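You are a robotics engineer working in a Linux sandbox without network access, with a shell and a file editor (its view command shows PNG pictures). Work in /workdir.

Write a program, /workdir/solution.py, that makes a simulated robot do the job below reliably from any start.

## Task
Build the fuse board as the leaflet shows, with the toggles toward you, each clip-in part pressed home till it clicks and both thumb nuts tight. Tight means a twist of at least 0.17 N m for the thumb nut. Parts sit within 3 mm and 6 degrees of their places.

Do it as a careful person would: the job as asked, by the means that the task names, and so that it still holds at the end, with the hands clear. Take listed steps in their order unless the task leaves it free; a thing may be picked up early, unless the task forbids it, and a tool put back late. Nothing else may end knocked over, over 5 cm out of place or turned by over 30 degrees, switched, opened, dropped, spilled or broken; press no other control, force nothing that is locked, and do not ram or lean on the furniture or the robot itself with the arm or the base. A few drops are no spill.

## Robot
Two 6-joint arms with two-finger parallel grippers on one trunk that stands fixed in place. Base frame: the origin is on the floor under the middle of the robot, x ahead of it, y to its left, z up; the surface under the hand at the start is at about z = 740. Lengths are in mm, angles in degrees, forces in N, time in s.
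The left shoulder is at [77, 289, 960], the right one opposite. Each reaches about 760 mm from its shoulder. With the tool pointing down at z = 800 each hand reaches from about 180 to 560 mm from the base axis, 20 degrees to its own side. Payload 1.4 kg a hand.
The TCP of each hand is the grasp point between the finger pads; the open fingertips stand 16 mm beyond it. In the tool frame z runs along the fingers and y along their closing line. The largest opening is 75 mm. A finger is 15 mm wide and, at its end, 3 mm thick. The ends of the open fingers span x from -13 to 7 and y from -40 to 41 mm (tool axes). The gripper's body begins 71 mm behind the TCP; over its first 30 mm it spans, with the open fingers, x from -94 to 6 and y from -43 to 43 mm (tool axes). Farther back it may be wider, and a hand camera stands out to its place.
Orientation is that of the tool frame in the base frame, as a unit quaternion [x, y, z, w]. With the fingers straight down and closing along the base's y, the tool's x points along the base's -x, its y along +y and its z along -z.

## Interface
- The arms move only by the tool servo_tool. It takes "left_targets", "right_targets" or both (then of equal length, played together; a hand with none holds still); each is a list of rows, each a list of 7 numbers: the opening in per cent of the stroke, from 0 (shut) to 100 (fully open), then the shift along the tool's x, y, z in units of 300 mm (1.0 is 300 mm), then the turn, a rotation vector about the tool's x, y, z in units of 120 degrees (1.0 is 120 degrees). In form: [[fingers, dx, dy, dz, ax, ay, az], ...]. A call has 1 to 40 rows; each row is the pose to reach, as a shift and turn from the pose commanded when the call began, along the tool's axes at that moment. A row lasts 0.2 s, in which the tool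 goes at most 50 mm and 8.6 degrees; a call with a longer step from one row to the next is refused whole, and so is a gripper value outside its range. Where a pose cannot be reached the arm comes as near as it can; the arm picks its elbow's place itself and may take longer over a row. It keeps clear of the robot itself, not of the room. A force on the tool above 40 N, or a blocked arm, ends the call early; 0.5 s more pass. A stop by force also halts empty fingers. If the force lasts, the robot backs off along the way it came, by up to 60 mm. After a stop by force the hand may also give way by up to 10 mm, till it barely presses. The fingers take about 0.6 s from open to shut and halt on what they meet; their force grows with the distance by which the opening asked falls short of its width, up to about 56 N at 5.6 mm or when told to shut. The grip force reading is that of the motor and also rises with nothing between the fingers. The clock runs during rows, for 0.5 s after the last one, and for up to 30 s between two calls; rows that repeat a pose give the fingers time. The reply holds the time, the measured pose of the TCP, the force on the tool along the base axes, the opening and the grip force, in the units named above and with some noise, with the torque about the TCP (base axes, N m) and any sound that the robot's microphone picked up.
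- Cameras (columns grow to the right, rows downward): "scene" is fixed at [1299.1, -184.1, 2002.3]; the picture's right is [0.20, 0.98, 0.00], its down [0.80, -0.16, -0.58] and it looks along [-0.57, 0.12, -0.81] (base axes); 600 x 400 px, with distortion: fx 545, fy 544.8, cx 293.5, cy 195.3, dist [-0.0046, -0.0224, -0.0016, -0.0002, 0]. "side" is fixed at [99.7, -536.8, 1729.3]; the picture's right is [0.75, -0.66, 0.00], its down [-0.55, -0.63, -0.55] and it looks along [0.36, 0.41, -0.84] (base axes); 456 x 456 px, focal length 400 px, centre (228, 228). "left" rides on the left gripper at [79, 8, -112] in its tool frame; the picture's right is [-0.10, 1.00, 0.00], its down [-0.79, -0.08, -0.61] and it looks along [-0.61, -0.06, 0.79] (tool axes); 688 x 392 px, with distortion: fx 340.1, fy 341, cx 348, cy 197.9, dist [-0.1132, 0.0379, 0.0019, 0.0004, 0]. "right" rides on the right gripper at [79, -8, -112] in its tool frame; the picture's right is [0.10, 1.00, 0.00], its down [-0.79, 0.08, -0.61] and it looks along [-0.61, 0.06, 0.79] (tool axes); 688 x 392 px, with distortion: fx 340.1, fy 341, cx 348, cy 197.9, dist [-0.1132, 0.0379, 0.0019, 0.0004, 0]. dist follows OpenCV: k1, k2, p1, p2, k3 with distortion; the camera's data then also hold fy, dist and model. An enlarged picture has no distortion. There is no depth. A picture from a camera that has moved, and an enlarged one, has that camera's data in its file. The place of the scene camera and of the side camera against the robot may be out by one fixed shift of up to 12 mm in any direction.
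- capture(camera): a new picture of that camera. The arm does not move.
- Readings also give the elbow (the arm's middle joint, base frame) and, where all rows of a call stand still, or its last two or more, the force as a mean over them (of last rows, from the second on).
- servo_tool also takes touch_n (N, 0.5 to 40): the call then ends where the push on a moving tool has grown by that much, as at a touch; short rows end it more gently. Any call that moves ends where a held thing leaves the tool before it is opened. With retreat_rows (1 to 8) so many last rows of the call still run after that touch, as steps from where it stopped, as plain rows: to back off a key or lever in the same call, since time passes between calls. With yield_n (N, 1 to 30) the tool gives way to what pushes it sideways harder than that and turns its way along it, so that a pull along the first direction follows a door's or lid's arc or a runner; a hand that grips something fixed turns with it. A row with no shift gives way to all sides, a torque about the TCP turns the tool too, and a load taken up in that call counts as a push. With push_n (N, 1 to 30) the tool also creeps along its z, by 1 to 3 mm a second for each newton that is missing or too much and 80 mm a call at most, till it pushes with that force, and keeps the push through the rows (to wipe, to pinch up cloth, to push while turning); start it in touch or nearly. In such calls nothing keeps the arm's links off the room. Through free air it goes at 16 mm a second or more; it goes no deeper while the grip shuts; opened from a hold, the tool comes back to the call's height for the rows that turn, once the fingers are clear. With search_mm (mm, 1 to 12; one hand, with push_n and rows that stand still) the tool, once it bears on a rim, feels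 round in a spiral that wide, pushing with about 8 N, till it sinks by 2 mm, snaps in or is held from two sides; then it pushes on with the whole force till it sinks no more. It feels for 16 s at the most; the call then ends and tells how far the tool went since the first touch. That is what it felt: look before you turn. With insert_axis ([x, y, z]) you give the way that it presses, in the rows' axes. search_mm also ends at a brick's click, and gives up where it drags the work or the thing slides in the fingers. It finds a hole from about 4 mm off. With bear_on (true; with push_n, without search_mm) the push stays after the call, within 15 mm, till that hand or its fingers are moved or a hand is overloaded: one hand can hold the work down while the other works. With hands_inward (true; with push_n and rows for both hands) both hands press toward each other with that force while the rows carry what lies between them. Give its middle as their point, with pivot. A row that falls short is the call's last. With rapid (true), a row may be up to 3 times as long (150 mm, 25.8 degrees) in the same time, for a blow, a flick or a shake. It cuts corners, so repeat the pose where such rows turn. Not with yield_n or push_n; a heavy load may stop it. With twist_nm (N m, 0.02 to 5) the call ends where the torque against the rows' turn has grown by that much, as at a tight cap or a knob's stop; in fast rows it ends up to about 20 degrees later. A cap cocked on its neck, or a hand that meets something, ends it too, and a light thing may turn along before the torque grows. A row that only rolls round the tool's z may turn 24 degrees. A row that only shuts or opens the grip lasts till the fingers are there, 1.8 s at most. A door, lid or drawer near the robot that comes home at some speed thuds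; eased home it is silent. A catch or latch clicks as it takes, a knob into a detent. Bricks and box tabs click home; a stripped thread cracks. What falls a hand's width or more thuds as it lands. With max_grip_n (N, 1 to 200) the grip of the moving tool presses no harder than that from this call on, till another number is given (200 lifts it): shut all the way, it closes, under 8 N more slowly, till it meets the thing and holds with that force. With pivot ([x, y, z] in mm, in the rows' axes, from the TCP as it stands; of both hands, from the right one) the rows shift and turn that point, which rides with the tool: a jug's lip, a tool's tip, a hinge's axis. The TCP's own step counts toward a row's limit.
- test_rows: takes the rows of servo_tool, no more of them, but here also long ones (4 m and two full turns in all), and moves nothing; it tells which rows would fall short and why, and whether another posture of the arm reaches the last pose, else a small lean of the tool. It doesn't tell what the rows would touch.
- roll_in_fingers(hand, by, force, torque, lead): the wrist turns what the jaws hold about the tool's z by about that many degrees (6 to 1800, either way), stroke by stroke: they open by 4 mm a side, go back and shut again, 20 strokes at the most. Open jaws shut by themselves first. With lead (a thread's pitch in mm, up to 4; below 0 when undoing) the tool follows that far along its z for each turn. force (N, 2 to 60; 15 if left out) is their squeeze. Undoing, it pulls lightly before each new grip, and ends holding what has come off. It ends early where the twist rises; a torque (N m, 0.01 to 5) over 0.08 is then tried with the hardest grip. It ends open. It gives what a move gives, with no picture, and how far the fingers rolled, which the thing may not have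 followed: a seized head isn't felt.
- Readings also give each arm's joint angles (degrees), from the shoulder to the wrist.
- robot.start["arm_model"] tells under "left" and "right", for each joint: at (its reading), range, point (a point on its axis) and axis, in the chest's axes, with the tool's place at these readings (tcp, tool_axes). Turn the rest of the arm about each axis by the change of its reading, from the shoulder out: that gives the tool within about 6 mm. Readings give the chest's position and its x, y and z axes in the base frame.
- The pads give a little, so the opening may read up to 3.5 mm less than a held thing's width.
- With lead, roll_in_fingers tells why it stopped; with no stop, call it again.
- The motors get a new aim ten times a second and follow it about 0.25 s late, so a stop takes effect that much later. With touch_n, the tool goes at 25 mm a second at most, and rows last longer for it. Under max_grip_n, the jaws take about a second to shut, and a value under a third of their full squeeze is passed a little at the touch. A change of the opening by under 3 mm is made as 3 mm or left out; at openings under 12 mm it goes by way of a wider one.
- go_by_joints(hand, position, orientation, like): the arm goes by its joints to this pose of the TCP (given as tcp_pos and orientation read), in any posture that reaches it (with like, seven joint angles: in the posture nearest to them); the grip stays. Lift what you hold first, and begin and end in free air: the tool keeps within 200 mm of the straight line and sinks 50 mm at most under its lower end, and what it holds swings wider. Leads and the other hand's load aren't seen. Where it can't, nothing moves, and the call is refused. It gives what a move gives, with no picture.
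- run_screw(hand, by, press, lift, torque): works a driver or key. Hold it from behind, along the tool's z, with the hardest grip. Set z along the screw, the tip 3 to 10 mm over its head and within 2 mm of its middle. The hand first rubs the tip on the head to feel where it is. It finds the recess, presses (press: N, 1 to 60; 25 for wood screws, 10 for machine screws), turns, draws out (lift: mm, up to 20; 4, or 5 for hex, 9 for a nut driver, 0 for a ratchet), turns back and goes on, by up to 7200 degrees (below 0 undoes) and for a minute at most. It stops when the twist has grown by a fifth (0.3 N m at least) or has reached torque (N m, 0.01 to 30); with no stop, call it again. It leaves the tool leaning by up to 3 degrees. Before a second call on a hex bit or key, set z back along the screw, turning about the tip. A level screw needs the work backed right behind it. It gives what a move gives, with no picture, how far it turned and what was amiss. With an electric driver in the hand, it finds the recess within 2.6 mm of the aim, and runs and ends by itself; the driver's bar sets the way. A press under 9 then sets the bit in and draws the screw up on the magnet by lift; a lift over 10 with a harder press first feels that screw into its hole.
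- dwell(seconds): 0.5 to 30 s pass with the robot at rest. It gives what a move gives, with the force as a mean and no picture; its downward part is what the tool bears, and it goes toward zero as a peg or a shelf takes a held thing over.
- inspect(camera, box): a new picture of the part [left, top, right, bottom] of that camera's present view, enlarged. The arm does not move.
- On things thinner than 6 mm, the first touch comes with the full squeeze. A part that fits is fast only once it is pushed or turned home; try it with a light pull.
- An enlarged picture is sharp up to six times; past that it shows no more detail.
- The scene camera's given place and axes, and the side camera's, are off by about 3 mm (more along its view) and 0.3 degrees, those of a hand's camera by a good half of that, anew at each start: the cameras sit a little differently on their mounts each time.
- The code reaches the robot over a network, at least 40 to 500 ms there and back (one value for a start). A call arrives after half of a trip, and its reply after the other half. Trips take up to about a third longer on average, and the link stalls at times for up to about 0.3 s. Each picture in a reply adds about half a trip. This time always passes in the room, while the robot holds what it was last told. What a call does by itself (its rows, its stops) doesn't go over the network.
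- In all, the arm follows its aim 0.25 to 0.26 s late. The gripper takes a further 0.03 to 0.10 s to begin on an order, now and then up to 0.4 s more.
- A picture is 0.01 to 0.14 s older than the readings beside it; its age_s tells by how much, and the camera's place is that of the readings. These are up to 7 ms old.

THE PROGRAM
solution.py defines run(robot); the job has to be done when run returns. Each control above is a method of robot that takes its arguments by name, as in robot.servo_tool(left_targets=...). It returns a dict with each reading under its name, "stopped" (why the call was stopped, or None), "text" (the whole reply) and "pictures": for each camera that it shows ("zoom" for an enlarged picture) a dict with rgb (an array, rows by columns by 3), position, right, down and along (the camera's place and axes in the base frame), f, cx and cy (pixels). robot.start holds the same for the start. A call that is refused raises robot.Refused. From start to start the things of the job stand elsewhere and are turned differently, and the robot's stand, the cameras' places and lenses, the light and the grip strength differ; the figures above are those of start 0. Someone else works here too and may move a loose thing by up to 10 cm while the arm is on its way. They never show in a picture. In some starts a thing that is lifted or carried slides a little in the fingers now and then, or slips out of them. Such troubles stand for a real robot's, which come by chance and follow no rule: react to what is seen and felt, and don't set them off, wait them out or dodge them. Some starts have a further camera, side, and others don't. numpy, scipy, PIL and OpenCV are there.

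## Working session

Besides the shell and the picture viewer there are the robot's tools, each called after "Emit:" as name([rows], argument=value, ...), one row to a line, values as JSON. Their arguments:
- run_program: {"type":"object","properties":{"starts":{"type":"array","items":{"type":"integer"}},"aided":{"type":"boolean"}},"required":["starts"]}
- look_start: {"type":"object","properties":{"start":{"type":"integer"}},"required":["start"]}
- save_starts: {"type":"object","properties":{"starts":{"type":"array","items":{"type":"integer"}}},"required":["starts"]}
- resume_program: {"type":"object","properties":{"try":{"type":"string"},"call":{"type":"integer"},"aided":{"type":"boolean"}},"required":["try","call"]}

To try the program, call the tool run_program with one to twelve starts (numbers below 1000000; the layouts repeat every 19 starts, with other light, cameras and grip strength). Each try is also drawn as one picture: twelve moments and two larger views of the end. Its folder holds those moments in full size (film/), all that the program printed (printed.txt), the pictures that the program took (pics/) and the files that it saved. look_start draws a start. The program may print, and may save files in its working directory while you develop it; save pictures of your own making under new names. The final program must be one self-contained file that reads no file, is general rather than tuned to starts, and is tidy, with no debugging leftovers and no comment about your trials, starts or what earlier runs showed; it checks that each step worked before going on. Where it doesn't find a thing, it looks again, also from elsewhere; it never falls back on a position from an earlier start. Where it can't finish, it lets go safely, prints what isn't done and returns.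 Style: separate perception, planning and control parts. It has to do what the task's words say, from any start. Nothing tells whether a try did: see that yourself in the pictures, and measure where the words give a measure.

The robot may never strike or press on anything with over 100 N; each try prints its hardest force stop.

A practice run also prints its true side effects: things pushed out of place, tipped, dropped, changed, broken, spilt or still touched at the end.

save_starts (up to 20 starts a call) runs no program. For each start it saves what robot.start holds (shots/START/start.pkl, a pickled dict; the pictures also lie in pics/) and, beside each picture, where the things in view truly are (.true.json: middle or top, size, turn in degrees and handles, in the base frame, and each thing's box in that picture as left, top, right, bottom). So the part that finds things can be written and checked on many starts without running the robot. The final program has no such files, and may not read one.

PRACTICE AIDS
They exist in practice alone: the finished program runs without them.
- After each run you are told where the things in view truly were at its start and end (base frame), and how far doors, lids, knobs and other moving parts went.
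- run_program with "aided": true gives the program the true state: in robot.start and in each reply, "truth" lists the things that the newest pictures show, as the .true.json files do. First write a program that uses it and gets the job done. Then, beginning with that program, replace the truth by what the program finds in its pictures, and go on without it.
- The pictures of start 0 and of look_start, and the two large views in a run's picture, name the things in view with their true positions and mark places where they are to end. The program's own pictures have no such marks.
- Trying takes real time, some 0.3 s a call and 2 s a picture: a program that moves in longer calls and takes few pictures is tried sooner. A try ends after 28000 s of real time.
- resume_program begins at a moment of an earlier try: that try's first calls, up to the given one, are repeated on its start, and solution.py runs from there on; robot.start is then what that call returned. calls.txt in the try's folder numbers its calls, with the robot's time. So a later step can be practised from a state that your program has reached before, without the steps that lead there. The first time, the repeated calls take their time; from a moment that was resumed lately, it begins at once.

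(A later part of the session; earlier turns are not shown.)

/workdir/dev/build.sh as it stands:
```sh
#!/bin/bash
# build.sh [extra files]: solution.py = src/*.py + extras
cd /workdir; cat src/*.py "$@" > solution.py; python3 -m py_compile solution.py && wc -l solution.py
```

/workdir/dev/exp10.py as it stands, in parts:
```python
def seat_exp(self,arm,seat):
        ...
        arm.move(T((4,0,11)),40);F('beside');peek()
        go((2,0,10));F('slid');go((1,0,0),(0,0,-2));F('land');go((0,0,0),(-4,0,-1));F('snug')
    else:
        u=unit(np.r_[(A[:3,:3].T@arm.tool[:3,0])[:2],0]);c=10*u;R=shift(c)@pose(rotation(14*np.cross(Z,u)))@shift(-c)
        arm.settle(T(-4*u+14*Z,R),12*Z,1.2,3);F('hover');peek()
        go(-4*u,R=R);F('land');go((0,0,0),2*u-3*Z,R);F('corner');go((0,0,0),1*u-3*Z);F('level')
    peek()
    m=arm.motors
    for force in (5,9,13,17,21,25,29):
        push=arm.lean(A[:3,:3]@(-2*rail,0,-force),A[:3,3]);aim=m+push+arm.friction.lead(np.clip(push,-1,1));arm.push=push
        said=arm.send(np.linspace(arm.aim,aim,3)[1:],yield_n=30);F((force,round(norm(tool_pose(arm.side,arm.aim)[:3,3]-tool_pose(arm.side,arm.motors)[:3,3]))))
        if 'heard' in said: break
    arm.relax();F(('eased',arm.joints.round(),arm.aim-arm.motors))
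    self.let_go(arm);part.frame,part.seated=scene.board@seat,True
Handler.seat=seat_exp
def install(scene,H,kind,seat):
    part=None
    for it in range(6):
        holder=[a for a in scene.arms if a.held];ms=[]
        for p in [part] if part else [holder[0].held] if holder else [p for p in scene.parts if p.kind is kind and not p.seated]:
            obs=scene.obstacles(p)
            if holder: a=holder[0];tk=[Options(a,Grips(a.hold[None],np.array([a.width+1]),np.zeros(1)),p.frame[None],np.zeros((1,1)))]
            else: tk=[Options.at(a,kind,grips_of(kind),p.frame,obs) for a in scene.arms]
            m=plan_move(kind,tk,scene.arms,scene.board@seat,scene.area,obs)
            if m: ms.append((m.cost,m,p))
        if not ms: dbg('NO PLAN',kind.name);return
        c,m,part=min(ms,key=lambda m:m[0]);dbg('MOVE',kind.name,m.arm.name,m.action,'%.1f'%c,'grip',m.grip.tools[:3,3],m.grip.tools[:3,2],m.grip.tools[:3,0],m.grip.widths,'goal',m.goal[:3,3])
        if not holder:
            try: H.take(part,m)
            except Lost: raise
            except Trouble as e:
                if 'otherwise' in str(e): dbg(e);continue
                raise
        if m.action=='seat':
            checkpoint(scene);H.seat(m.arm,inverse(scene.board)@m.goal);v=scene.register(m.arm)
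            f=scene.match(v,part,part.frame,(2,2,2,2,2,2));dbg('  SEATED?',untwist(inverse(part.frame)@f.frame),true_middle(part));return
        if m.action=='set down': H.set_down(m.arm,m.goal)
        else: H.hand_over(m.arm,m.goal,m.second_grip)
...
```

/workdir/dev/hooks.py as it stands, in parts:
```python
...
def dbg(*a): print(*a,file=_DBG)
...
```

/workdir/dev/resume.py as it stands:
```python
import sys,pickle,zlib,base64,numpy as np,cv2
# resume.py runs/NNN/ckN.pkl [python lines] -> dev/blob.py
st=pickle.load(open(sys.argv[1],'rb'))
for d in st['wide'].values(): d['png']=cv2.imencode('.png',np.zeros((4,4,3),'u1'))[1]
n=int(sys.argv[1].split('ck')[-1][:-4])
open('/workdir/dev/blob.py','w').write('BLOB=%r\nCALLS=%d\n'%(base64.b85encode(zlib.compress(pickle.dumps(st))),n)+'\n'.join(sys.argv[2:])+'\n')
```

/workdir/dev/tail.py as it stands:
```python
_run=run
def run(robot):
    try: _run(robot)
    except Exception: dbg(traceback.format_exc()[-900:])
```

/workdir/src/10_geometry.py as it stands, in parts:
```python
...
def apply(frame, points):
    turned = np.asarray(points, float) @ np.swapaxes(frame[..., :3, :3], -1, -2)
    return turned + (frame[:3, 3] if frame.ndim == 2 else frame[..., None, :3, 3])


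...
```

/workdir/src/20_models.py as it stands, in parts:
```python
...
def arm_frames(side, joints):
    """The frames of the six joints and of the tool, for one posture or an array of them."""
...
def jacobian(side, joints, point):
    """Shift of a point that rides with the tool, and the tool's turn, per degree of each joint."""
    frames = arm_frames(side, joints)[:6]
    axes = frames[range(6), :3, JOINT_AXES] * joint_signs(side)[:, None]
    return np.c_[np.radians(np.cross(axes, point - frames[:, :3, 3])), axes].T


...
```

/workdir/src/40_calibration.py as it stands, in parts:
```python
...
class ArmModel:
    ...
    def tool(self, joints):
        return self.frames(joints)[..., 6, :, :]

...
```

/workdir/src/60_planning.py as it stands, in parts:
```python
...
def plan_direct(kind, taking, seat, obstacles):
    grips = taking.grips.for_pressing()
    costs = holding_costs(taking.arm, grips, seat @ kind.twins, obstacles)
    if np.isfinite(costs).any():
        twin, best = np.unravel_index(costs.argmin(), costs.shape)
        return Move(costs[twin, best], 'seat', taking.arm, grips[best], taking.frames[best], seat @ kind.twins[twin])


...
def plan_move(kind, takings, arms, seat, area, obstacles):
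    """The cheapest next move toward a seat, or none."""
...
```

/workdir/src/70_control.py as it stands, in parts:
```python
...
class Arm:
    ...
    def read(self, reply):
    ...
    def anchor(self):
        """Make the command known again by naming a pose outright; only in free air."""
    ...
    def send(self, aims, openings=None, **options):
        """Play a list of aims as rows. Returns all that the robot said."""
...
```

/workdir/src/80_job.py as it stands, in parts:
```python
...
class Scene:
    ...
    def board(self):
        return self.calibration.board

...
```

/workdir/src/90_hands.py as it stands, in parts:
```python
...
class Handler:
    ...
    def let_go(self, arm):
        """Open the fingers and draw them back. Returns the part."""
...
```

```bash
cd /workdir; cut -c1-200 runs/031_start0/dbg.txt | grep -v "settle\|grip l\|grip r"
```

```text
CHECKPOINT 257 t 0
STEP 5 end stop
MOVE end stop right set down 2.3 grip [-14.4   0.2  31.8] [ 0.8  0.  -0.6] [-0.6 -0.  -0.8] 47.9 goal [275.  169.7 740. ]
      match right 0.70 n448 [ 0.6  0.   0.1  0.4  0.5 -0.2] v001
    refit [ 0.4  0.   0.3  0.3  0.4 -0.2] TRUE-est [-0.9 -1.4 -0.9] tilt 4 yaw -89.0
      match right 0.71 n238 [ 0.3  2.1  0.4 -0.4 -0.1  0.8] v002
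MOVE end stop left seat 0.6 grip [ 2.2  0.  27.8] [-0.1  0.  -1. ] [ 1.   0.  -0.1] 48.0 goal [485.2  95.4 758.5]
      match left 0.58 n200 [-1.1 -3.3 -2.   0.2  0.1 -0.3] v003
    reach [ 0.  -0.2  0.  -0.2  0.2  0.2] q [ 35.  18. 139.  18.  84. -54.]
      match left 0.67 n378 [-2.9  0.2  2.9  0.1  1.5 -0.1] v004
    refit [-0.7  0.2 -0.7 -0.1  1.4 -0.2] TRUE-est [1.  1.1 1.3] tilt 0 yaw -90.0
CHECKPOINT 283 t 560.9
      match left 0.71 n377 [-2.4 -0.1  3.6  0.   0.2 -0. ] v005
    refit [-0.   0.   0.   0.   0.2 -0. ] TRUE-est [-0.2  0.5  0.7] tilt 1 yaw -90.0
    register [ 0.5  0.5 -0.9 -0.  -0.  -0.1] v006
      match left 0.71 n379 [-2.4 -0.1  3.6  0.1  0.   0.1] v007
      match scene 0.28 n27 [-0.2 -0.3 -1.   0.   0.7  0.2] v008
      match side 0.50 n42 [ 0.3 -0.5  0.9  0.2  0.6 -0.1] v009
    refit [-0.1 -0.   0.2  0.1  0.   0. ] TRUE-est [-0.8  0.1  0.2] tilt 1 yaw -90.0
    hover [ 4.7  1.1 41.4  0.3 -0.2 -0.1] [1.1, -0.6, 1.8] 47.1
    beside [ 4.   0.1 12.7  0.2  0.  -0. ] [-1.4, 0.4, 1.2] 47.1
    register [-0.  -0.   0.5  0.1 -0.1 -0. ] v010
      match left 0.68 n405 [-2.  -0.6  3.   1.1 -0.2  0.8] v011
      match scene 0.19 n59 [ 1.7  1.2  4.6 -0.2  1.2  0. ] v012
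      match side 0.54 n41 [ 0.5 -0.4  0.7  0.   0.6  0.1] v013
    refit [-0.  -0.3  0.1  0.6 -0.2  0.5] TRUE-est [-0.   0.   1.3] tilt 1 yaw -90.0
    seen [ 3.5 -0.4 12.2 -0.5 -0.3 -0.4] [-1.4, 0.4, 1.2] 47.1
    slid [ 1.8  0.3 10.8  0.2  0.2  0.1] [-0.1, -1.1, 2.2] 47.1
    land [-0.4  0.4  0.8  0.1  0.2 -0.1] [0.8, -1.1, 7.8] 47.1
    snug [-2.2  0.9  0.9  0.1  0.4  0.4] [-0.7, -2.8, 6.5] 47.1
    register [-1.6 -0.2 -0.  -0.  -0.3  0.1] v014
      match left 0.72 n286 [-0.8 -0.2  1.7  0.1  0.9  0.1] v015
      match scene 0.42 n39 [-0.  -0.3 -1.6 -0.6 -0.4  0.5] v016
      match side 0.46 n40 [ 0.4 -0.5  0.9  0.   0.6  0.3] v017
    refit [ 0.1 -0.3  0.1 -0.   0.7  0. ] TRUE-est [-0.6  0.4  0.7] tilt 1 yaw -90.0
    seen [-1.4  0.5  0.8  0.1  0.8  0.5] [-0.7, -2.8, 6.5] 47.1
    (5, 47) [-3.2  0.5  0.4 -0.   0.5  0.5] [3.0, -2.9, 9.1] 47.1
    (9, 60) [-3.4  0.2 -0.4 -0.1  0.6  0.5] [2.0, -3.1, 12.5] 47.1
      said[310] heard: snap
    (13, 73) [-3.9 -0.9 -2.  -0.3  0.7  0.5] [1.9, -4.6, 14.8] 47.1
    ('eased', array([ 27.,  54.,  71.,  52.,  82., -62.]), array([-0.1,  0.2, -0.2,  0.1, -0.1,  0.1])) [-2.1  1.1 -0.2  0.2  0.4  0.4] [-0.3, -1.8, -0.2] 47.1
    register [-0.3  0.   1.   0.  -0.   0. ] v018
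      match left 0.71 n175 [ 0.1  0.  -1.1  1.7  0.1  0. ] v019
  SEATED? [ 0.6 -0.1 -1.1  0.1 -1.7  0. ] TRUE-est [-0.2  0.6  0.5] tilt 0 yaw -90.0
CHECKPOINT 315 t 595.9
STEP 6 red main switch
MOVE red main switch right set down 4.8 grip [19.   0.  61.7] [-0.7  0.  -0.7] [-0.7  0.   0.7] 45.0 goal [ 276.8 -123.3  740. ]
      match right 0.64 n461 [-1.5 -3.5  1.6 -0.2 -0.3 -0.4] v020
      match right 0.24 n274 [ 0.8 -6.1  1.2  0.2  0.   3. ] v021
      match right 0.24 n470 [-1.4 -3.5  1.7 -0.2 -0.1 -0.5] v022
    reach [-0.5  1.6  0.3 -0.2 -0.1 -0.1] q [ -4.  65.  60.  14. 111.  23.]
      match right 0.61 n316 [ 0.4 -0.5  0.6  0.4  0.   0.1] v023
    refit [ 0.4 -0.3  0.5  0.3 -0.   0.1] TRUE-est [-0.2  2.5 -3.7] tilt 87 yaw -2.0
      match right 0.67 n360 [-0.1 -0.1  0.2  0.1 -0.  -0. ] v024
    refit [-0.  -0.1  0.   0.  -0.  -0. ] TRUE-est [ 2.4  1.2 -1.4] tilt 2 yaw -75.0
      match right 0.66 n456 [-1.4  0.6  0.5  0.1  0.3  0.5] v025
      match right 0.22 n466 [-1.3  0.4  0.6  0.3  0.3  0.5] v026
MOVE red main switch left seat 0.9 grip [-3.3  0.  63. ] [ 0.3  0.  -1. ] [-1.   0.  -0.3] 45.0 goal [485.3  72.4 758.5]
      match left 0.64 n444 [ 3.7 -0.8  1.3  0.   0.   0.6] v027
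      match left 0.21 n439 [ 3.7 -0.7  1.6  0.5  0.6  0.7] v028
    reach [-0.   0.2 -1.4 -0.  -0.2  0. ] q [ 63.  48.  77.  41.  86. -11.]
      match left 0.61 n346 [-0.5 -0.2 -0.6  0.  -0.4  0.2] v029
    refit [-0.4 -0.2 -0.7  0.  -0.4  0.1] TRUE-est [-0.1  2.3 -3.1] tilt 3 yaw -74.0
CHECKPOINT 354 t 680.2
      match left 0.62 n351 [-0.1 -0.1  0.1  0.  -0.   0. ] v030
    refit [-0. -0. -0.  0. -0.  0.] TRUE-est [ 0.1  1.6 -0. ] tilt 1 yaw -89.0
    register [ 1.9  0.8 -1.1 -0.1  0.2 -0.2] v031
      match left 0.64 n349 [-0.1 -0.   0.2 -0.   0.   0. ] v032
      match scene 0.71 n219 [ 0.2  0.1  0.9 -0.2 -0.2  0.3] v033
      match side 0.69 n266 [-0.4 -0.2  0.7  0.1 -0.3 -0.3] v034
    refit [-0.2 -0.   0.6 -0.  -0.1 -0. ] TRUE-est [-0.7 -0.2 -1. ] tilt 1 yaw -89.0
    hover [ 3.9  0.5 56.3 -0.2  0.   0. ] [5.6, -1.6, -1.4] 44.6
    beside [ 3.8  0.4 10.2  0.1 -0.   0.1] [0.4, 0.5, 0.0] 44.6
    register [-1.8 -0.7  0.5  0.1  0.   0.2] v035
      match left 0.65 n315 [ 0.2 -0.  -0.5  0.  -0.   0. ] v036
      match scene 0.70 n217 [ 0.3 -0.   0.2 -0.1  0.   0.2] v037
      match side 0.62 n251 [ 0.  -0.2  0.1  0.  -0.2 -0.2] v038
    refit [-0. -0. -0.  0. -0.  0.] TRUE-est [-0.  -0.3 -0. ] tilt 0 yaw -90.0
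    seen [ 5.2 -0.4 10.1 -0.  -0.1 -0. ] [0.4, 0.5, 0.0] 44.6
    slid [ 2.9 -0.5  8.6 -0.   0.1 -0.1] [3.7, -2.4, -1.0] 44.6
    land [ 1.9 -1.4  5.9 -0.1  0.1 -0.2] [1.9, -1.6, 10.2] 44.6
    snug [-5.1  0.6  4.1  0.3  1.4  0.1] [0.8, -5.7, 1.7] 44.6
    register [-4.4 -0.4 -0.3  0.  -0.5  0.4] v039
      match left 0.64 n316 [ 0.2 -0.  -0.5 -0.  -0.2  0. ] v040
      match scene 0.70 n214 [ 0.4 -0.   0.1  0.  -0.1  0.2] v041
      match side 0.58 n249 [ 0.2 -0.6  0.6 -0.   0.  -0.1] v042
    refit [-0.  -0.1  0.1  0.  -0.1 -0. ] TRUE-est [-0.7  0.5 -0.6] tilt 1 yaw -90.0
    seen [-0.5  0.5  2.7  0.3  0.6 -0.1] [0.8, -5.7, 1.7] 44.6
    (5, 46) [-5.4  0.8  1.   0.2  1.2  0.3] [0.5, -3.8, 7.7] 44.6
    (9, 60) [-5.6  0.5  0.5  0.1  1.2  0.3] [3.6, -4.6, 13.6] 44.6
    (13, 73) [-6.  -0.4 -0.5 -0.1  1.3  0.3] [-0.5, -3.8, 14.8] 44.6
    (17, 87) [-6.4 -1.1 -1.6 -0.2  1.4  0.2] [1.9, -3.1, 17.9] 44.6
    (21, 100) [-7.5 -3.2 -3.5 -0.6  1.6  0.2] [-0.1, -2.5, 20.7] 44.6
      said[383] heard: snap
    (25, 114) [-7.8 -3.8 -5.1 -0.7  1.7  0.2] [3.1, -3.9, 26.4] 44.6
    ('eased', array([ 28.,  51.,  68.,  55.,  77., -61.]), array([-0. , -0.1, -0.3, -0.1,  0.1, -0.1])) [-3.2  1.   0.5  0.2  0.7  0.2] [0.5, -0.2, -0.6] 44.6
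    register [-2.2 -1.2  1.   0.1 -0.   0.2] v043
      match left 0.59 n405 [ 0.2  0.2  1.2  0.8 -0.2  0.1] v044
  SEATED? [-0.7  0.3  1.2  0.2  0.8  0.1] TRUE-est [-0.3 -0.4  1.1] tilt 0 yaw -90.0
CHECKPOINT 388 t 715.4
STEP 7 blue safety switch
MOVE blue safety switch right seat 2.4 grip [ 8.3  0.  61.2] [-0.9  0.  -0.5] [ 0.5  0.  -0.9] 45.0 goal [485.4  36.4 758.5]
      match right 0.83 n292 [-5.9 -1.1  3.1  0.4  0.  -0.8] v045
      match right 0.18 n216 [-5.7  0.1  3.   0.1 -0.  -0.7] v046
      match right 0.43 n283 [-5.9 -1.1  3.1  0.4  0.  -0.8] v047
    reach [ 0.6 -0.2 -0.5 -0.4  0.2 -0.1] q [-54.  67.  63.  74.  69.  41.]
      match right 0.69 n308 [ 0.6 -0.4  0.3  0.4 -0.7  0.8] v048
    refit [ 0.6 -0.3  0.3  0.2 -0.6  0.6] TRUE-est [ 4.4  2.1 -2.8] tilt 90 yaw 125.0
CHECKPOINT 400 t 722.9
      match right 0.72 n309 [ 1.1 -0.1  1.5 -0.  -3.  -0.2] v049
    refit [ 1.7 -0.1  0.8 -0.  -2.8 -0.1] TRUE-est [-0.7  1.6 -0.8] tilt 3 yaw -90.0
    register [ 0.  0.  0.  0.  0. -0.] v050
      match right 0.72 n308 [-0.3 -0.   0.7 -0.1 -0.3 -0.1] v051
      match scene 0.78 n266 [-1.3 -0.3  1.2  0.2 -0.5 -0.3] v052
      match side 0.00 n0 [ 0. -0.  0. -0.  0.  0.] v053
    refit [-0.5  0.   1.2 -0.  -0.3 -0.1] TRUE-est [-0.8  0.2 -0.7] tilt 3 yaw -90.0
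    hover [ 6.5  3.6 94.2  0.4 -0.5 -0.6] [5.1, 1.6, -2.0] 44.6
    beside [ 4.2 -1.7  7.4 -0.3 -0.6 -0.2] [0.7, 0.0, 0.6] 44.6
    register [0.4 0.4 0.2 0.  0.1 0.1] v054
      match right 0.73 n308 [ 0.2 -0.  -0.4 -0.1  0.2  0. ] v055
      match scene 0.75 n259 [-0.3 -0.2 -0.3  0.2 -0.3 -0.2] v056
      match side 0.00 n0 [ 0. -0.  0.  0. -0. -0.] v057
    refit [ 0.   0.   0.  -0.   0.1 -0. ] TRUE-est [-0.7  0.2  0.1] tilt 1 yaw -90.0
    seen [ 5.  -3.1  6.9 -0.4 -0.7 -0.1] [0.7, 0.0, 0.6] 44.6
    slid [ 0.4  4.2 12.   0.6  0.1 -0.1] [-4.8, -2.1, -0.9] 44.6
    land [-0.1  1.2  1.5  0.3  0.2  0.2] [-1.3, -0.4, 3.7] 44.6
    snug [-2.4  0.7  2.1  0.1  0.4  0.1] [-0.1, -4.9, 3.2] 44.6
    register [ 0.9 -0.4 -0.4  0.1  0.1  0.1] v058
      match right 0.72 n308 [ 0.1 -0.  -0.3 -0.  -0.2  0. ] v059
      match scene 0.74 n221 [-0.1 -0.1 -0.7  0.2 -0.6 -0.1] v060
      match side 0.00 n0 [ 0. -0.  0. -0. -0. -0.] v061
    refit [ 0.2  0.  -0.3  0.  -0.3  0. ] TRUE-est [-0.6 -0.6  0.2] tilt 1 yaw -90.0
    seen [-0.6  0.1  1.9 -0.   0.6  0. ] [-0.1, -4.9, 3.2] 44.6
    (5, 42) [-1.6 -0.9  0.9 -0.3  0.3  0.1] [0.7, -1.7, 5.9] 44.6
    (9, 69) [-0.4 -1.1 -1.1 -0.4 -0.  -0.1] [0.6, -1.3, 9.8] 44.6
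    (13, 95) [ 0.4 -2.5 -2.9 -0.7 -0.3 -0.1] [2.6, -1.7, 13.7] 44.6
    (17, 121) [ 1.2 -3.8 -5.1 -1.  -0.5 -0.1] [1.8, -0.9, 16.9] 44.6
      said[431] stopped in row 2 (right hand): the arm was blocked; the commanded pose is now the measured one
Traceback (most recent call last):
  File "solution.py", line 2072, in run
    try: _run(robot)
         ~~~~^^^^^^^
  File "solution.py", line 2059, in run
    try: install(scene,H,kind,seat);break
         ~~~~~~~^^^^^^^^^^^^^^^^^^^
  File "solution.py", line 2046, in install
    checkpoint(scene);H.seat(m.arm,inverse(scene.board)@m.goal);v=scene.register(m.arm)
                      ~~~~~~^^^^^^^^^^^^^^^^^^^^^^^^^^^^^^^^^^^
  File "solution.py", line 2022, in seat_exp
    said=arm.send(np.linspace(arm.aim,aim,3)[1:],yield_n=30);F((force,round(norm(tool_pose(arm.side,arm.aim)[:3,3]-tool_pose(arm.side,arm.motors)[:3,3]))))
  File "solution.py", line 1470, in send
    raise Trouble(self.reply['stopped'])
<run_path>.Trouble: stopped in row 2 (right hand): the arm was blocked; the commanded pose is now the measured one
```

```bash
cd /workdir; python3 - <<'E'
s=open('dev/exp10.py').read()
s=s.replace("said=arm.send(np.linspace(arm.aim,aim,3)[1:],yield_n=30);","said=arm.send(np.linspace(arm.aim,aim,3)[1:],**({'push_n':float(min(30,-force*arm.tool[2,2]))} if force>14 else {}));dbg(arm.aim-arm.motors);")
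s=s.replace("for force in (5,9,13,17,21,25,29):","for force in (5,13,17,21,25,29,33):")
s=s.replace("    self.let_go(arm);part.frame","    self.let_go(arm);dbg('free lead',arm.aim-arm.motors);arm.anchor();dbg('anchored',arm.aim-arm.motors);part.frame")
open('dev/exp10.py','w').write(s)
s=open('dev/exp10.py').read()
s=s.replace("""            m=plan_move(kind,tk,scene.arms,scene.board@seat,scene.area,obs)
""","""            m=plan_move(kind,tk,scene.arms,scene.board@seat,scene.area,obs)
            if holder and FORCE_DIRECT: m=plan_direct(kind,tk[0],scene.board@seat,obs[:3])
""")
open('dev/exp10.py','w').write(s+'FORCE_DIRECT=0\n')
E
python3 dev/resume.py runs/031_start0/ck400.pkl "VERB=0;STEPS=range(7,11);FORCE_DIRECT=1"; dev/build.sh dev/hooks.py dev/exp10.py dev/blob.py dev/tail.py
```

```text
2075 solution.py
```

Emit:
resume_program(try="031_start0", call=400, aided=true)

```text
start 0: the program ran to its end; ended at 779 s after 30 calls; force stops 0; side effects: fuse rcd is still touched; picture: runs/032_start0/film.png
truly, at the start (base frame, mm): fuse board hood middle [681.0, 383.0, 772.0], turned -62.0 degrees; red toggle main switch middle [704.0, -395.0, 758.0], turned 148.0 degrees; blue toggle safety switch middle [370.0, -521.0, 758.0], turned -96.0 degrees; green toggle breaker middle [506.0, -345.0, 776.0], turned -84.0 degrees; orange toggle breaker middle [446.0, -208.0, 776.0], turned -77.0 degrees; black toggle breaker middle [481.0, -397.0, 776.0], turned -81.0 degrees; black toggle breaker middle [588.0, -390.0, 776.0], turned -90.0 degrees; purple toggle breaker middle [438.0, -269.0, 776.0], turned -67.0 degrees; yellow toggle breaker middle [462.0, -446.0, 776.0], turned -97.0 degrees; end stop middle [600.0, -248.0, 745.0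], turned -64.0 degrees; end stop middle [532.0, -199.0, 745.0], turned 172.0 degrees; blue terminal bar middle [273.0, -298.0, 747.0], turned -94.0 degrees; green terminal bar middle [338.0, -160.0, 747.0], turned -74.0 degrees; cable grommet middle [292.0, 272.0, 752.0], turned 15.0 degrees; cable grommet middle [250.0, 376.0, 752.0], turned 55.0 degrees; cable grommet middle [357.0, 4.0, 752.0], turned 35.0 degrees
truly, at the end (base frame, mm): fuse board hood middle [681.0, 383.0, 772.0], turned -62.0 degrees; red toggle main switch middle [485.0, 72.0, 796.0], turned -90.0 degrees; blue toggle safety switch middle [485.0, 36.0, 797.0], turned -90.0 degrees; green toggle breaker middle [506.0, -345.0, 776.0], turned -84.0 degrees; orange toggle breaker middle [446.0, -208.0, 776.0], turned -77.0 degrees; black toggle breaker middle [481.0, -397.0, 776.0], turned -81.0 degrees; black toggle breaker middle [588.0, -390.0, 776.0], turned -90.0 degrees; purple toggle breaker middle [438.0, -269.0, 776.0], turned -67.0 degrees; yellow toggle breaker middle [462.0, -446.0, 776.0], turned -97.0 degrees; end stop middle [600.0, -248.0, 745.0], turned -64.0 degrees; end stop middle [485.0, 96.0, 777.0], turned -90.0 degrees; blue terminal bar middle [413.0, 46.0, 769.0], turned -90.0 degrees; green terminal bar middle [413.0, -50.0, 769.0], turned 90.0 degrees; cable grommet middle [292.0, 272.0, 752.0], turned 15.0 degrees; cable grommet middle [250.0, 376.0, 752.0], turned 55.0 degrees; cable grommet middle [357.0, 4.0, 752.0], turned 35.0 degrees
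```

```bash
cd /workdir; cut -c1-200 runs/032_start0/dbg.txt | grep -v "settle\|grip l\|grip r\|register\|refit"
```

```text
CHECKPOINT 400 t 0
STEP 7 blue safety switch
MOVE blue safety switch right seat 1.1 grip [ 8.8 -0.3 61.5] [-0.9 -0.  -0.5] [ 0.5  0.  -0.9] 45.6 goal [485.4  36.4 758.5]
CHECKPOINT 400 t 0
    hover [ 7.2  1.6 93.7  0.4 -0.5 -0.5] [0.3, -0.9, -0.5] 44.6
    beside [ 3.5 -0.3 12.5 -0.  -0.4 -0.3] [0.4, -0.3, 1.2] 44.6
    seen [ 4.6 -1.5 11.6 -0.1 -0.5 -0.1] [0.4, -0.3, 1.2] 44.6
    slid [ 1.9 -0.5  9.4 -0.  -0.  -0.1] [-4.9, -3.0, -0.3] 44.6
    land [-0.6  0.9  2.1 -0.3  0.4 -0. ] [-2.8, -2.1, 1.9] 44.6
    snug [-2.8  0.6  3.   0.1  0.3  0.1] [5.9, -3.0, -1.5] 44.6
    seen [-1.4 -0.2  2.  -0.   0.8  0.2] [5.9, -3.0, -1.5] 44.6
[0.9 2.3 1.2 2.3 1.7 0.2]
    (5, 39) [-1.7 -0.4  1.3 -0.1  0.1  0.1] [0.2, -2.1, 6.1] 44.6
[0.9 4.9 3.2 7.  5.6 1. ]
    (13, 93) [ 0.  -2.  -2.6 -0.6 -0.5 -0.2] [1.6, -0.4, 13.0] 44.6
[0.9 6.2 4.1 9.3 7.6 1.6]
    (17, 119) [ 0.8 -3.1 -4.3 -0.8 -0.7 -0.2] [1.7, -1.2, 16.2] 44.6
      said[430] stopped in row 2 (right hand): the arm was blocked; the commanded pose is now the measured one
st recent call last):
  File "solution.py", line 2074, in run
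    try: _run(robot)
         ~~~~^^^^^^^
  File "solution.py", line 2060, in run
    try: install(scene,H,kind,seat);break
         ~~~~~~~^^^^^^^^^^^^^^^^^^^
  File "solution.py", line 2047, in install
                      ~~~~~~^^^^^^^^^^^^^^^^^^^^^^^^^^^^^^^^^^^
  File "solution.py", line 2022, in seat_exp
    said=arm.send(np.linspace(arm.aim,aim,3)[1:],**({'push_n':float(min(30,-force*arm.tool[2,2]))} if force>14 else {}));dbg(arm.aim-arm.motors);F((force,round(norm(tool_pose(arm.side,arm.aim)[:3,3]-t
  File "solution.py", line 1470, in send
    raise Trouble(self.reply['stopped'])
<run_path>.Trouble: stopped in row 2 (right hand): the arm was blocked; the commanded pose is now the measured one
```

```bash
cd /workdir; cat > solution.py <<'E'
def run(robot):
    for k,p in enumerate((15,22,30,30)):
        r=robot.servo_tool(right_targets=[[0,0,0,0,0,0,0]]*10,push_n=p)
        print(p,r['right_ft_force'],r['right_tcp_pos'],r['stopped'],[l for l in r['text'].split('\n') if not l.startswith(('left','right_','chest','time'))])
        if r['stopped']: break
E
tail -3 runs/032_start0/calls.txt
```

```text
428 776.5 s servo_tool
429 777.5 s servo_tool
430 779.0 s servo_tool
```

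Emit:
resume_program(try="032_start0", call=429, aided=true)

```text
start 0: the program ran to its end; ended at 788 s after 4 calls; force stops 0; side effects: fuse rcd is still touched; picture: runs/033_start0/film.png
truly, at the start (base frame, mm): fuse board hood middle [681.0, 383.0, 772.0], turned -62.0 degrees; red toggle main switch middle [704.0, -395.0, 758.0], turned 148.0 degrees; blue toggle safety switch middle [370.0, -521.0, 758.0], turned -96.0 degrees; green toggle breaker middle [506.0, -345.0, 776.0], turned -84.0 degrees; orange toggle breaker middle [446.0, -208.0, 776.0], turned -77.0 degrees; black toggle breaker middle [481.0, -397.0, 776.0], turned -81.0 degrees; black toggle breaker middle [588.0, -390.0, 776.0], turned -90.0 degrees; purple toggle breaker middle [438.0, -269.0, 776.0], turned -67.0 degrees; yellow toggle breaker middle [462.0, -446.0, 776.0], turned -97.0 degrees; end stop middle [600.0, -248.0, 745.0], turned -64.0 degrees; end stop middle [532.0, -199.0, 745.0], turned 172.0 degrees; blue terminal bar middle [273.0, -298.0, 747.0], turned -94.0 degrees; green terminal bar middle [338.0, -160.0, 747.0], turned -74.0 degrees; cable grommet middle [292.0, 272.0, 752.0], turned 15.0 degrees; cable grommet middle [250.0, 376.0, 752.0], turned 55.0 degrees; cable grommet middle [357.0, 4.0, 752.0], turned 35.0 degrees
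truly, at the end (base frame, mm): fuse board hood middle [681.0, 383.0, 772.0], turned -62.0 degrees; red toggle main switch middle [485.0, 72.0, 796.0], turned -90.0 degrees; blue toggle safety switch middle [485.0, 36.0, 796.0], turned -90.0 degrees; green toggle breaker middle [506.0, -345.0, 776.0], turned -84.0 degrees; orange toggle breaker middle [446.0, -208.0, 776.0], turned -77.0 degrees; black toggle breaker middle [481.0, -397.0, 776.0], turned -81.0 degrees; black toggle breaker middle [588.0, -390.0, 776.0], turned -90.0 degrees; purple toggle breaker middle [438.0, -269.0, 776.0], turned -67.0 degrees; yellow toggle breaker middle [462.0, -446.0, 776.0], turned -97.0 degrees; end stop middle [600.0, -248.0, 745.0], turned -64.0 degrees; end stop middle [485.0, 96.0, 777.0], turned -90.0 degrees; blue terminal bar middle [413.0, 46.0, 769.0], turned -90.0 degrees; green terminal bar middle [413.0, -50.0, 769.0], turned 90.0 degrees; cable grommet middle [292.0, 272.0, 752.0], turned 15.0 degrees; cable grommet middle [250.0, 376.0, 752.0], turned 55.0 degrees; cable grommet middle [357.0, 4.0, 752.0], turned 35.0 degrees
15 [0.6, -4.4, 18.5] [476.5, 31.5, 823.9] None ["right joints allow a turn about the tool's z of: [170.0, -70.0]"]
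22 [-3.7, -8.5, 23.2] [476.0, 33.9, 822.9] None ["right joints allow a turn about the tool's z of: [170.0, -70.0]", 'heard: snap']
30 [-9.2, -17.0, 26.4] [474.9, 35.1, 817.7] None ["right joints allow a turn about the tool's z of: [160.0, -70.0]"]
30 [-9.0, -17.9, 26.4] [475.0, 35.2, 817.7] None ["right joints allow a turn about the tool's z of: [160.0, -70.0]"]
```

```bash
cd /workdir; cat > solution.py <<'E'
def run(robot):
    r=robot.start
    def show(t,r): print(t,r['time_s'],r['right_ft_force'],r['right_tcp_pos'],r['right_width'],r['stopped'],[l for l in r['text'].split('\n') if not l.startswith(('left','right','chest','time'))])
    show('start',r)
    for k in range(2):
        r=robot.go_by_joints(hand='right',position=r['right_tcp_pos'],orientation=r['right_orientation'],like=r['right_joint angles']);show('joints',r)
    r=robot.servo_tool(right_targets=[[80,0,0,0,0,0,0]]*4);show('open',r)
E
tail -4 runs/033_start0/calls.txt
```

```text
430 779.9 s servo_tool
431 782.5 s servo_tool
432 785.1 s servo_tool
433 787.6 s servo_tool
```

Emit:
resume_program(try="033_start0", call=432, aided=true)

```text
start 0: the program ran to its end; ended at 788 s after 3 calls; force stops 0; side effects: none; picture: runs/034_start0/film.png
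truly, at the start (base frame, mm): fuse board hood middle [681.0, 383.0, 772.0], turned -62.0 degrees; red toggle main switch middle [704.0, -395.0, 758.0], turned 148.0 degrees; blue toggle safety switch middle [370.0, -521.0, 758.0], turned -96.0 degrees; green toggle breaker middle [506.0, -345.0, 776.0], turned -84.0 degrees; orange toggle breaker middle [446.0, -208.0, 776.0], turned -77.0 degrees; black toggle breaker middle [481.0, -397.0, 776.0], turned -81.0 degrees; black toggle breaker middle [588.0, -390.0, 776.0], turned -90.0 degrees; purple toggle breaker middle [438.0, -269.0, 776.0], turned -67.0 degrees; yellow toggle breaker middle [462.0, -446.0, 776.0], turned -97.0 degrees; end stop middle [600.0, -248.0, 745.0], turned -64.0 degrees; end stop middle [532.0, -199.0, 745.0], turned 172.0 degrees; blue terminal bar middle [273.0, -298.0, 747.0], turned -94.0 degrees; green terminal bar middle [338.0, -160.0, 747.0], turned -74.0 degrees; cable grommet middle [292.0, 272.0, 752.0], turned 15.0 degrees; cable grommet middle [250.0, 376.0, 752.0], turned 55.0 degrees; cable grommet middle [357.0, 4.0, 752.0], turned 35.0 degrees
truly, at the end (base frame, mm): fuse board hood middle [681.0, 383.0, 772.0], turned -62.0 degrees; red toggle main switch middle [485.0, 72.0, 796.0], turned -90.0 degrees; blue toggle safety switch middle [485.0, 36.0, 796.0], turned -90.0 degrees; green toggle breaker middle [506.0, -345.0, 776.0], turned -84.0 degrees; orange toggle breaker middle [446.0, -208.0, 776.0], turned -77.0 degrees; black toggle breaker middle [481.0, -397.0, 776.0], turned -81.0 degrees; black toggle breaker middle [588.0, -390.0, 776.0], turned -90.0 degrees; purple toggle breaker middle [438.0, -269.0, 776.0], turned -67.0 degrees; yellow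 toggle breaker middle [462.0, -446.0, 776.0], turned -97.0 degrees; end stop middle [600.0, -248.0, 745.0], turned -64.0 degrees; end stop middle [485.0, 96.0, 777.0], turned -90.0 degrees; blue terminal bar middle [413.0, 46.0, 769.0], turned -90.0 degrees; green terminal bar middle [413.0, -50.0, 769.0], turned 90.0 degrees; cable grommet middle [292.0, 272.0, 752.0], turned 15.0 degrees; cable grommet middle [250.0, 376.0, 752.0], turned 55.0 degrees; thumb nut middle [364.0, 319.0, 748.0], turned 79.0 degrees
start 785.1 [-10.6, -16.6, 26.6] [474.9, 35.0, 817.6] 44.6 None []
joints 785.9 [-8.1, -4.7, 6.2] [478.9, 33.7, 829.9] 44.6 None []
joints 786.7 [-5.2, -1.9, 3.1] [479.8, 33.1, 831.1] 44.6 None []
open 788.4 [1.1, 0.3, 0.2] [479.8, 33.0, 831.2] 59.6 None []
```

```bash
cd /workdir
cat > dev/fric2.py <<'E'
exec(open('/workdir/dev/tools.py').read())
D=np.vstack([np.loadtxt(f,ndmin=2) for f in glob.glob('runs/*/fric.txt') if os.path.getsize(f)])
print(len(D))
def loads(side,q):
    F=arm_frames(side,q);P=[apply(F[1],(0,0,150)),apply(F[2],(-50,0,130)),apply(F[3],(0,0,40)),apply(F[6],(-35,0,-110))];m=[1.5,1.2,.5,1.0]
    return np.array([sum(mm*9.81*jacobian(side,q,p)[2,j]*57.3/1000 for k,(p,mm) in enumerate(zip(P,m)) if j<=(1,2,3,5)[k]) for j in range(6)])
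L=np.array([loads(int(d[0]),d[3:9]) for d in D])
for side in (1,-1):
  for j in range(6):
    k=(D[:,0]==side)&(D[:,9+j]!=0);w=D[k,9+j];y=D[k,15+j];l=L[k,j];slow=(D[k,1]<=40)*1.
    out=[]
    for A in (np.c_[w*0+1,w],np.c_[w*0+1,w,w*np.abs(l),l],np.c_[w*0+1,w,w*np.abs(l),l,w*slow]):
        c=np.linalg.lstsq(A,y,rcond=None)[0];out.append('%s rms %.2f'%(np.round(c,3).tolist(),np.std(y-A@c)))
    print(side,'J%d'%(j+1),k.sum(),'load %.1f..%.1f'%(l.min(),l.max()),*out,'miss %.2f'%np.std(D[k,21+j]))
E
python3 dev/fric2.py
```

```text
107
1 J1 44 load 0.0..0.0 [0.506, 0.808] rms 1.78 [0.506, 0.808, 0.0, 0.0] rms 1.78 [0.395, 0.345, 0.0, 0.0, 0.82] rms 1.73 miss 0.79
1 J2 37 load -13.6..-2.3 [0.202, 1.352] rms 0.98 [-0.315, 0.795, 0.059, -0.053] rms 0.93 [-0.811, 0.608, 0.039, -0.103, 0.662] rms 0.88 miss 0.69
1 J3 51 load -5.9..-2.9 [-0.152, 1.186] rms 0.68 [0.381, 0.883, 0.06, 0.105] rms 0.68 [0.262, 1.041, 0.034, 0.08, -0.048] rms 0.68 miss 0.60
1 J4 56 load -0.9..0.1 [-0.32, 1.676] rms 1.36 [-0.404, 1.85, -0.769, -0.05] rms 1.34 [-0.182, 1.634, -0.819, -0.064, 0.597] rms 1.32 miss 0.88
1 J5 44 load -0.1..0.2 [-0.416, 1.537] rms 1.01 [-0.461, 1.651, -2.621, 1.521] rms 1.01 [-0.706, 1.233, -7.926, 8.062, 1.123] rms 0.91 miss 0.84
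1 J6 46 load -0.0..0.0 [0.131, 0.851] rms 0.42 [0.129, 0.683, 204.329, -74.564] rms 0.34 [0.135, 0.731, 218.422, -66.329, -0.097] rms 0.34 miss 0.25
-1 J1 42 load 0.0..0.0 [0.026, 0.316] rms 0.14 [0.026, 0.316, 0.0, 0.0] rms 0.14 [0.004, 0.246, 0.0, 0.0, 0.131] rms 0.13 miss 0.19
-1 J2 44 load -14.3..-5.9 [-0.093, 1.478] rms 0.34 [-0.18, 0.31, 0.127, 0.013] rms 0.18 [-0.2, 0.324, 0.124, 0.011, 0.033] rms 0.18 miss 0.37
-1 J3 47 load -5.9..-2.3 [-0.302, 1.062] rms 0.30 [0.104, 0.391, 0.124, 0.07] rms 0.30 [0.538, 0.097, 0.204, 0.139, -0.301] rms 0.26 miss 0.40
-1 J4 49 load -1.1..0.8 [-0.205, 1.219] rms 0.56 [-0.156, 1.075, 0.136, 0.471] rms 0.48 [-0.069, 1.006, -0.019, 0.515, 0.368] rms 0.45 miss 0.32
-1 J5 31 load -0.4..0.1 [-0.236, 1.415] rms 0.66 [0.122, 0.915, 2.419, 1.834] rms 0.42 [0.229, 0.795, 1.483, 2.735, 0.46] rms 0.38 miss 0.63
-1 J6 42 load -0.0..0.0 [-0.008, 0.729] rms 0.13 [-0.015, 0.752, -8.346, 30.13] rms 0.12 [-0.015, 0.74, -6.753, 26.81, 0.016] rms 0.12 miss 0.16
```

```bash
cd /workdir && wc -l src/* dev/*.py dev/*.sh
```

```text
   204 src/10_geometry.py
   290 src/20_models.py
   214 src/30_vision.py
    84 src/40_calibration.py
   242 src/50_survey.py
   309 src/60_planning.py
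   208 src/70_control.py
    49 src/75_eyes.py
   206 src/80_job.py
    97 src/90_hands.py
    23 dev/ana10.py
    24 dev/ana11.py
    23 dev/ana12.py
    25 dev/ana13.py
    17 dev/ana14.py
    26 dev/ana15.py
    12 dev/ana17.py
     8 dev/ana18.py
    35 dev/ana6.py
    41 dev/ana6b.py
    40 dev/ana6c.py
    17 dev/ana8.py
    36 dev/ana9.py
    32 dev/base.py
     3 dev/blob.py
    28 dev/col.py
    32 dev/conv.py
    30 dev/det.py
    37 dev/exp1.py
    81 dev/exp10.py
    25 dev/exp11.py
    42 dev/exp2.py
    40 dev/exp3.py
    23 dev/exp4.py
    22 dev/exp5.py
    15 dev/exp6.py
    31 dev/exp7.py
    52 dev/exp8.py
    67 dev/exp9.py
    19 dev/fitboard.py
    23 dev/fitfix.py
    18 dev/fitnut.py
    37 dev/fitparts.py
    16 dev/fric.py
    14 dev/fric2.py
    20 dev/hand.py
    84 dev/hooks.py
    37 dev/kin.py
    34 dev/lab.py
     9 dev/m.py
    13 dev/mont.py
     5 dev/off.py
    74 dev/params.py
    29 dev/plan.py
    15 dev/rect.py
    12 dev/reg.py
     6 dev/resume.py
    14 dev/show.py
     4 dev/tail.py
    71 dev/tools.py
    23 dev/trueboard.py
     3 dev/build.sh
     3 dev/par.sh
  3373 total
```

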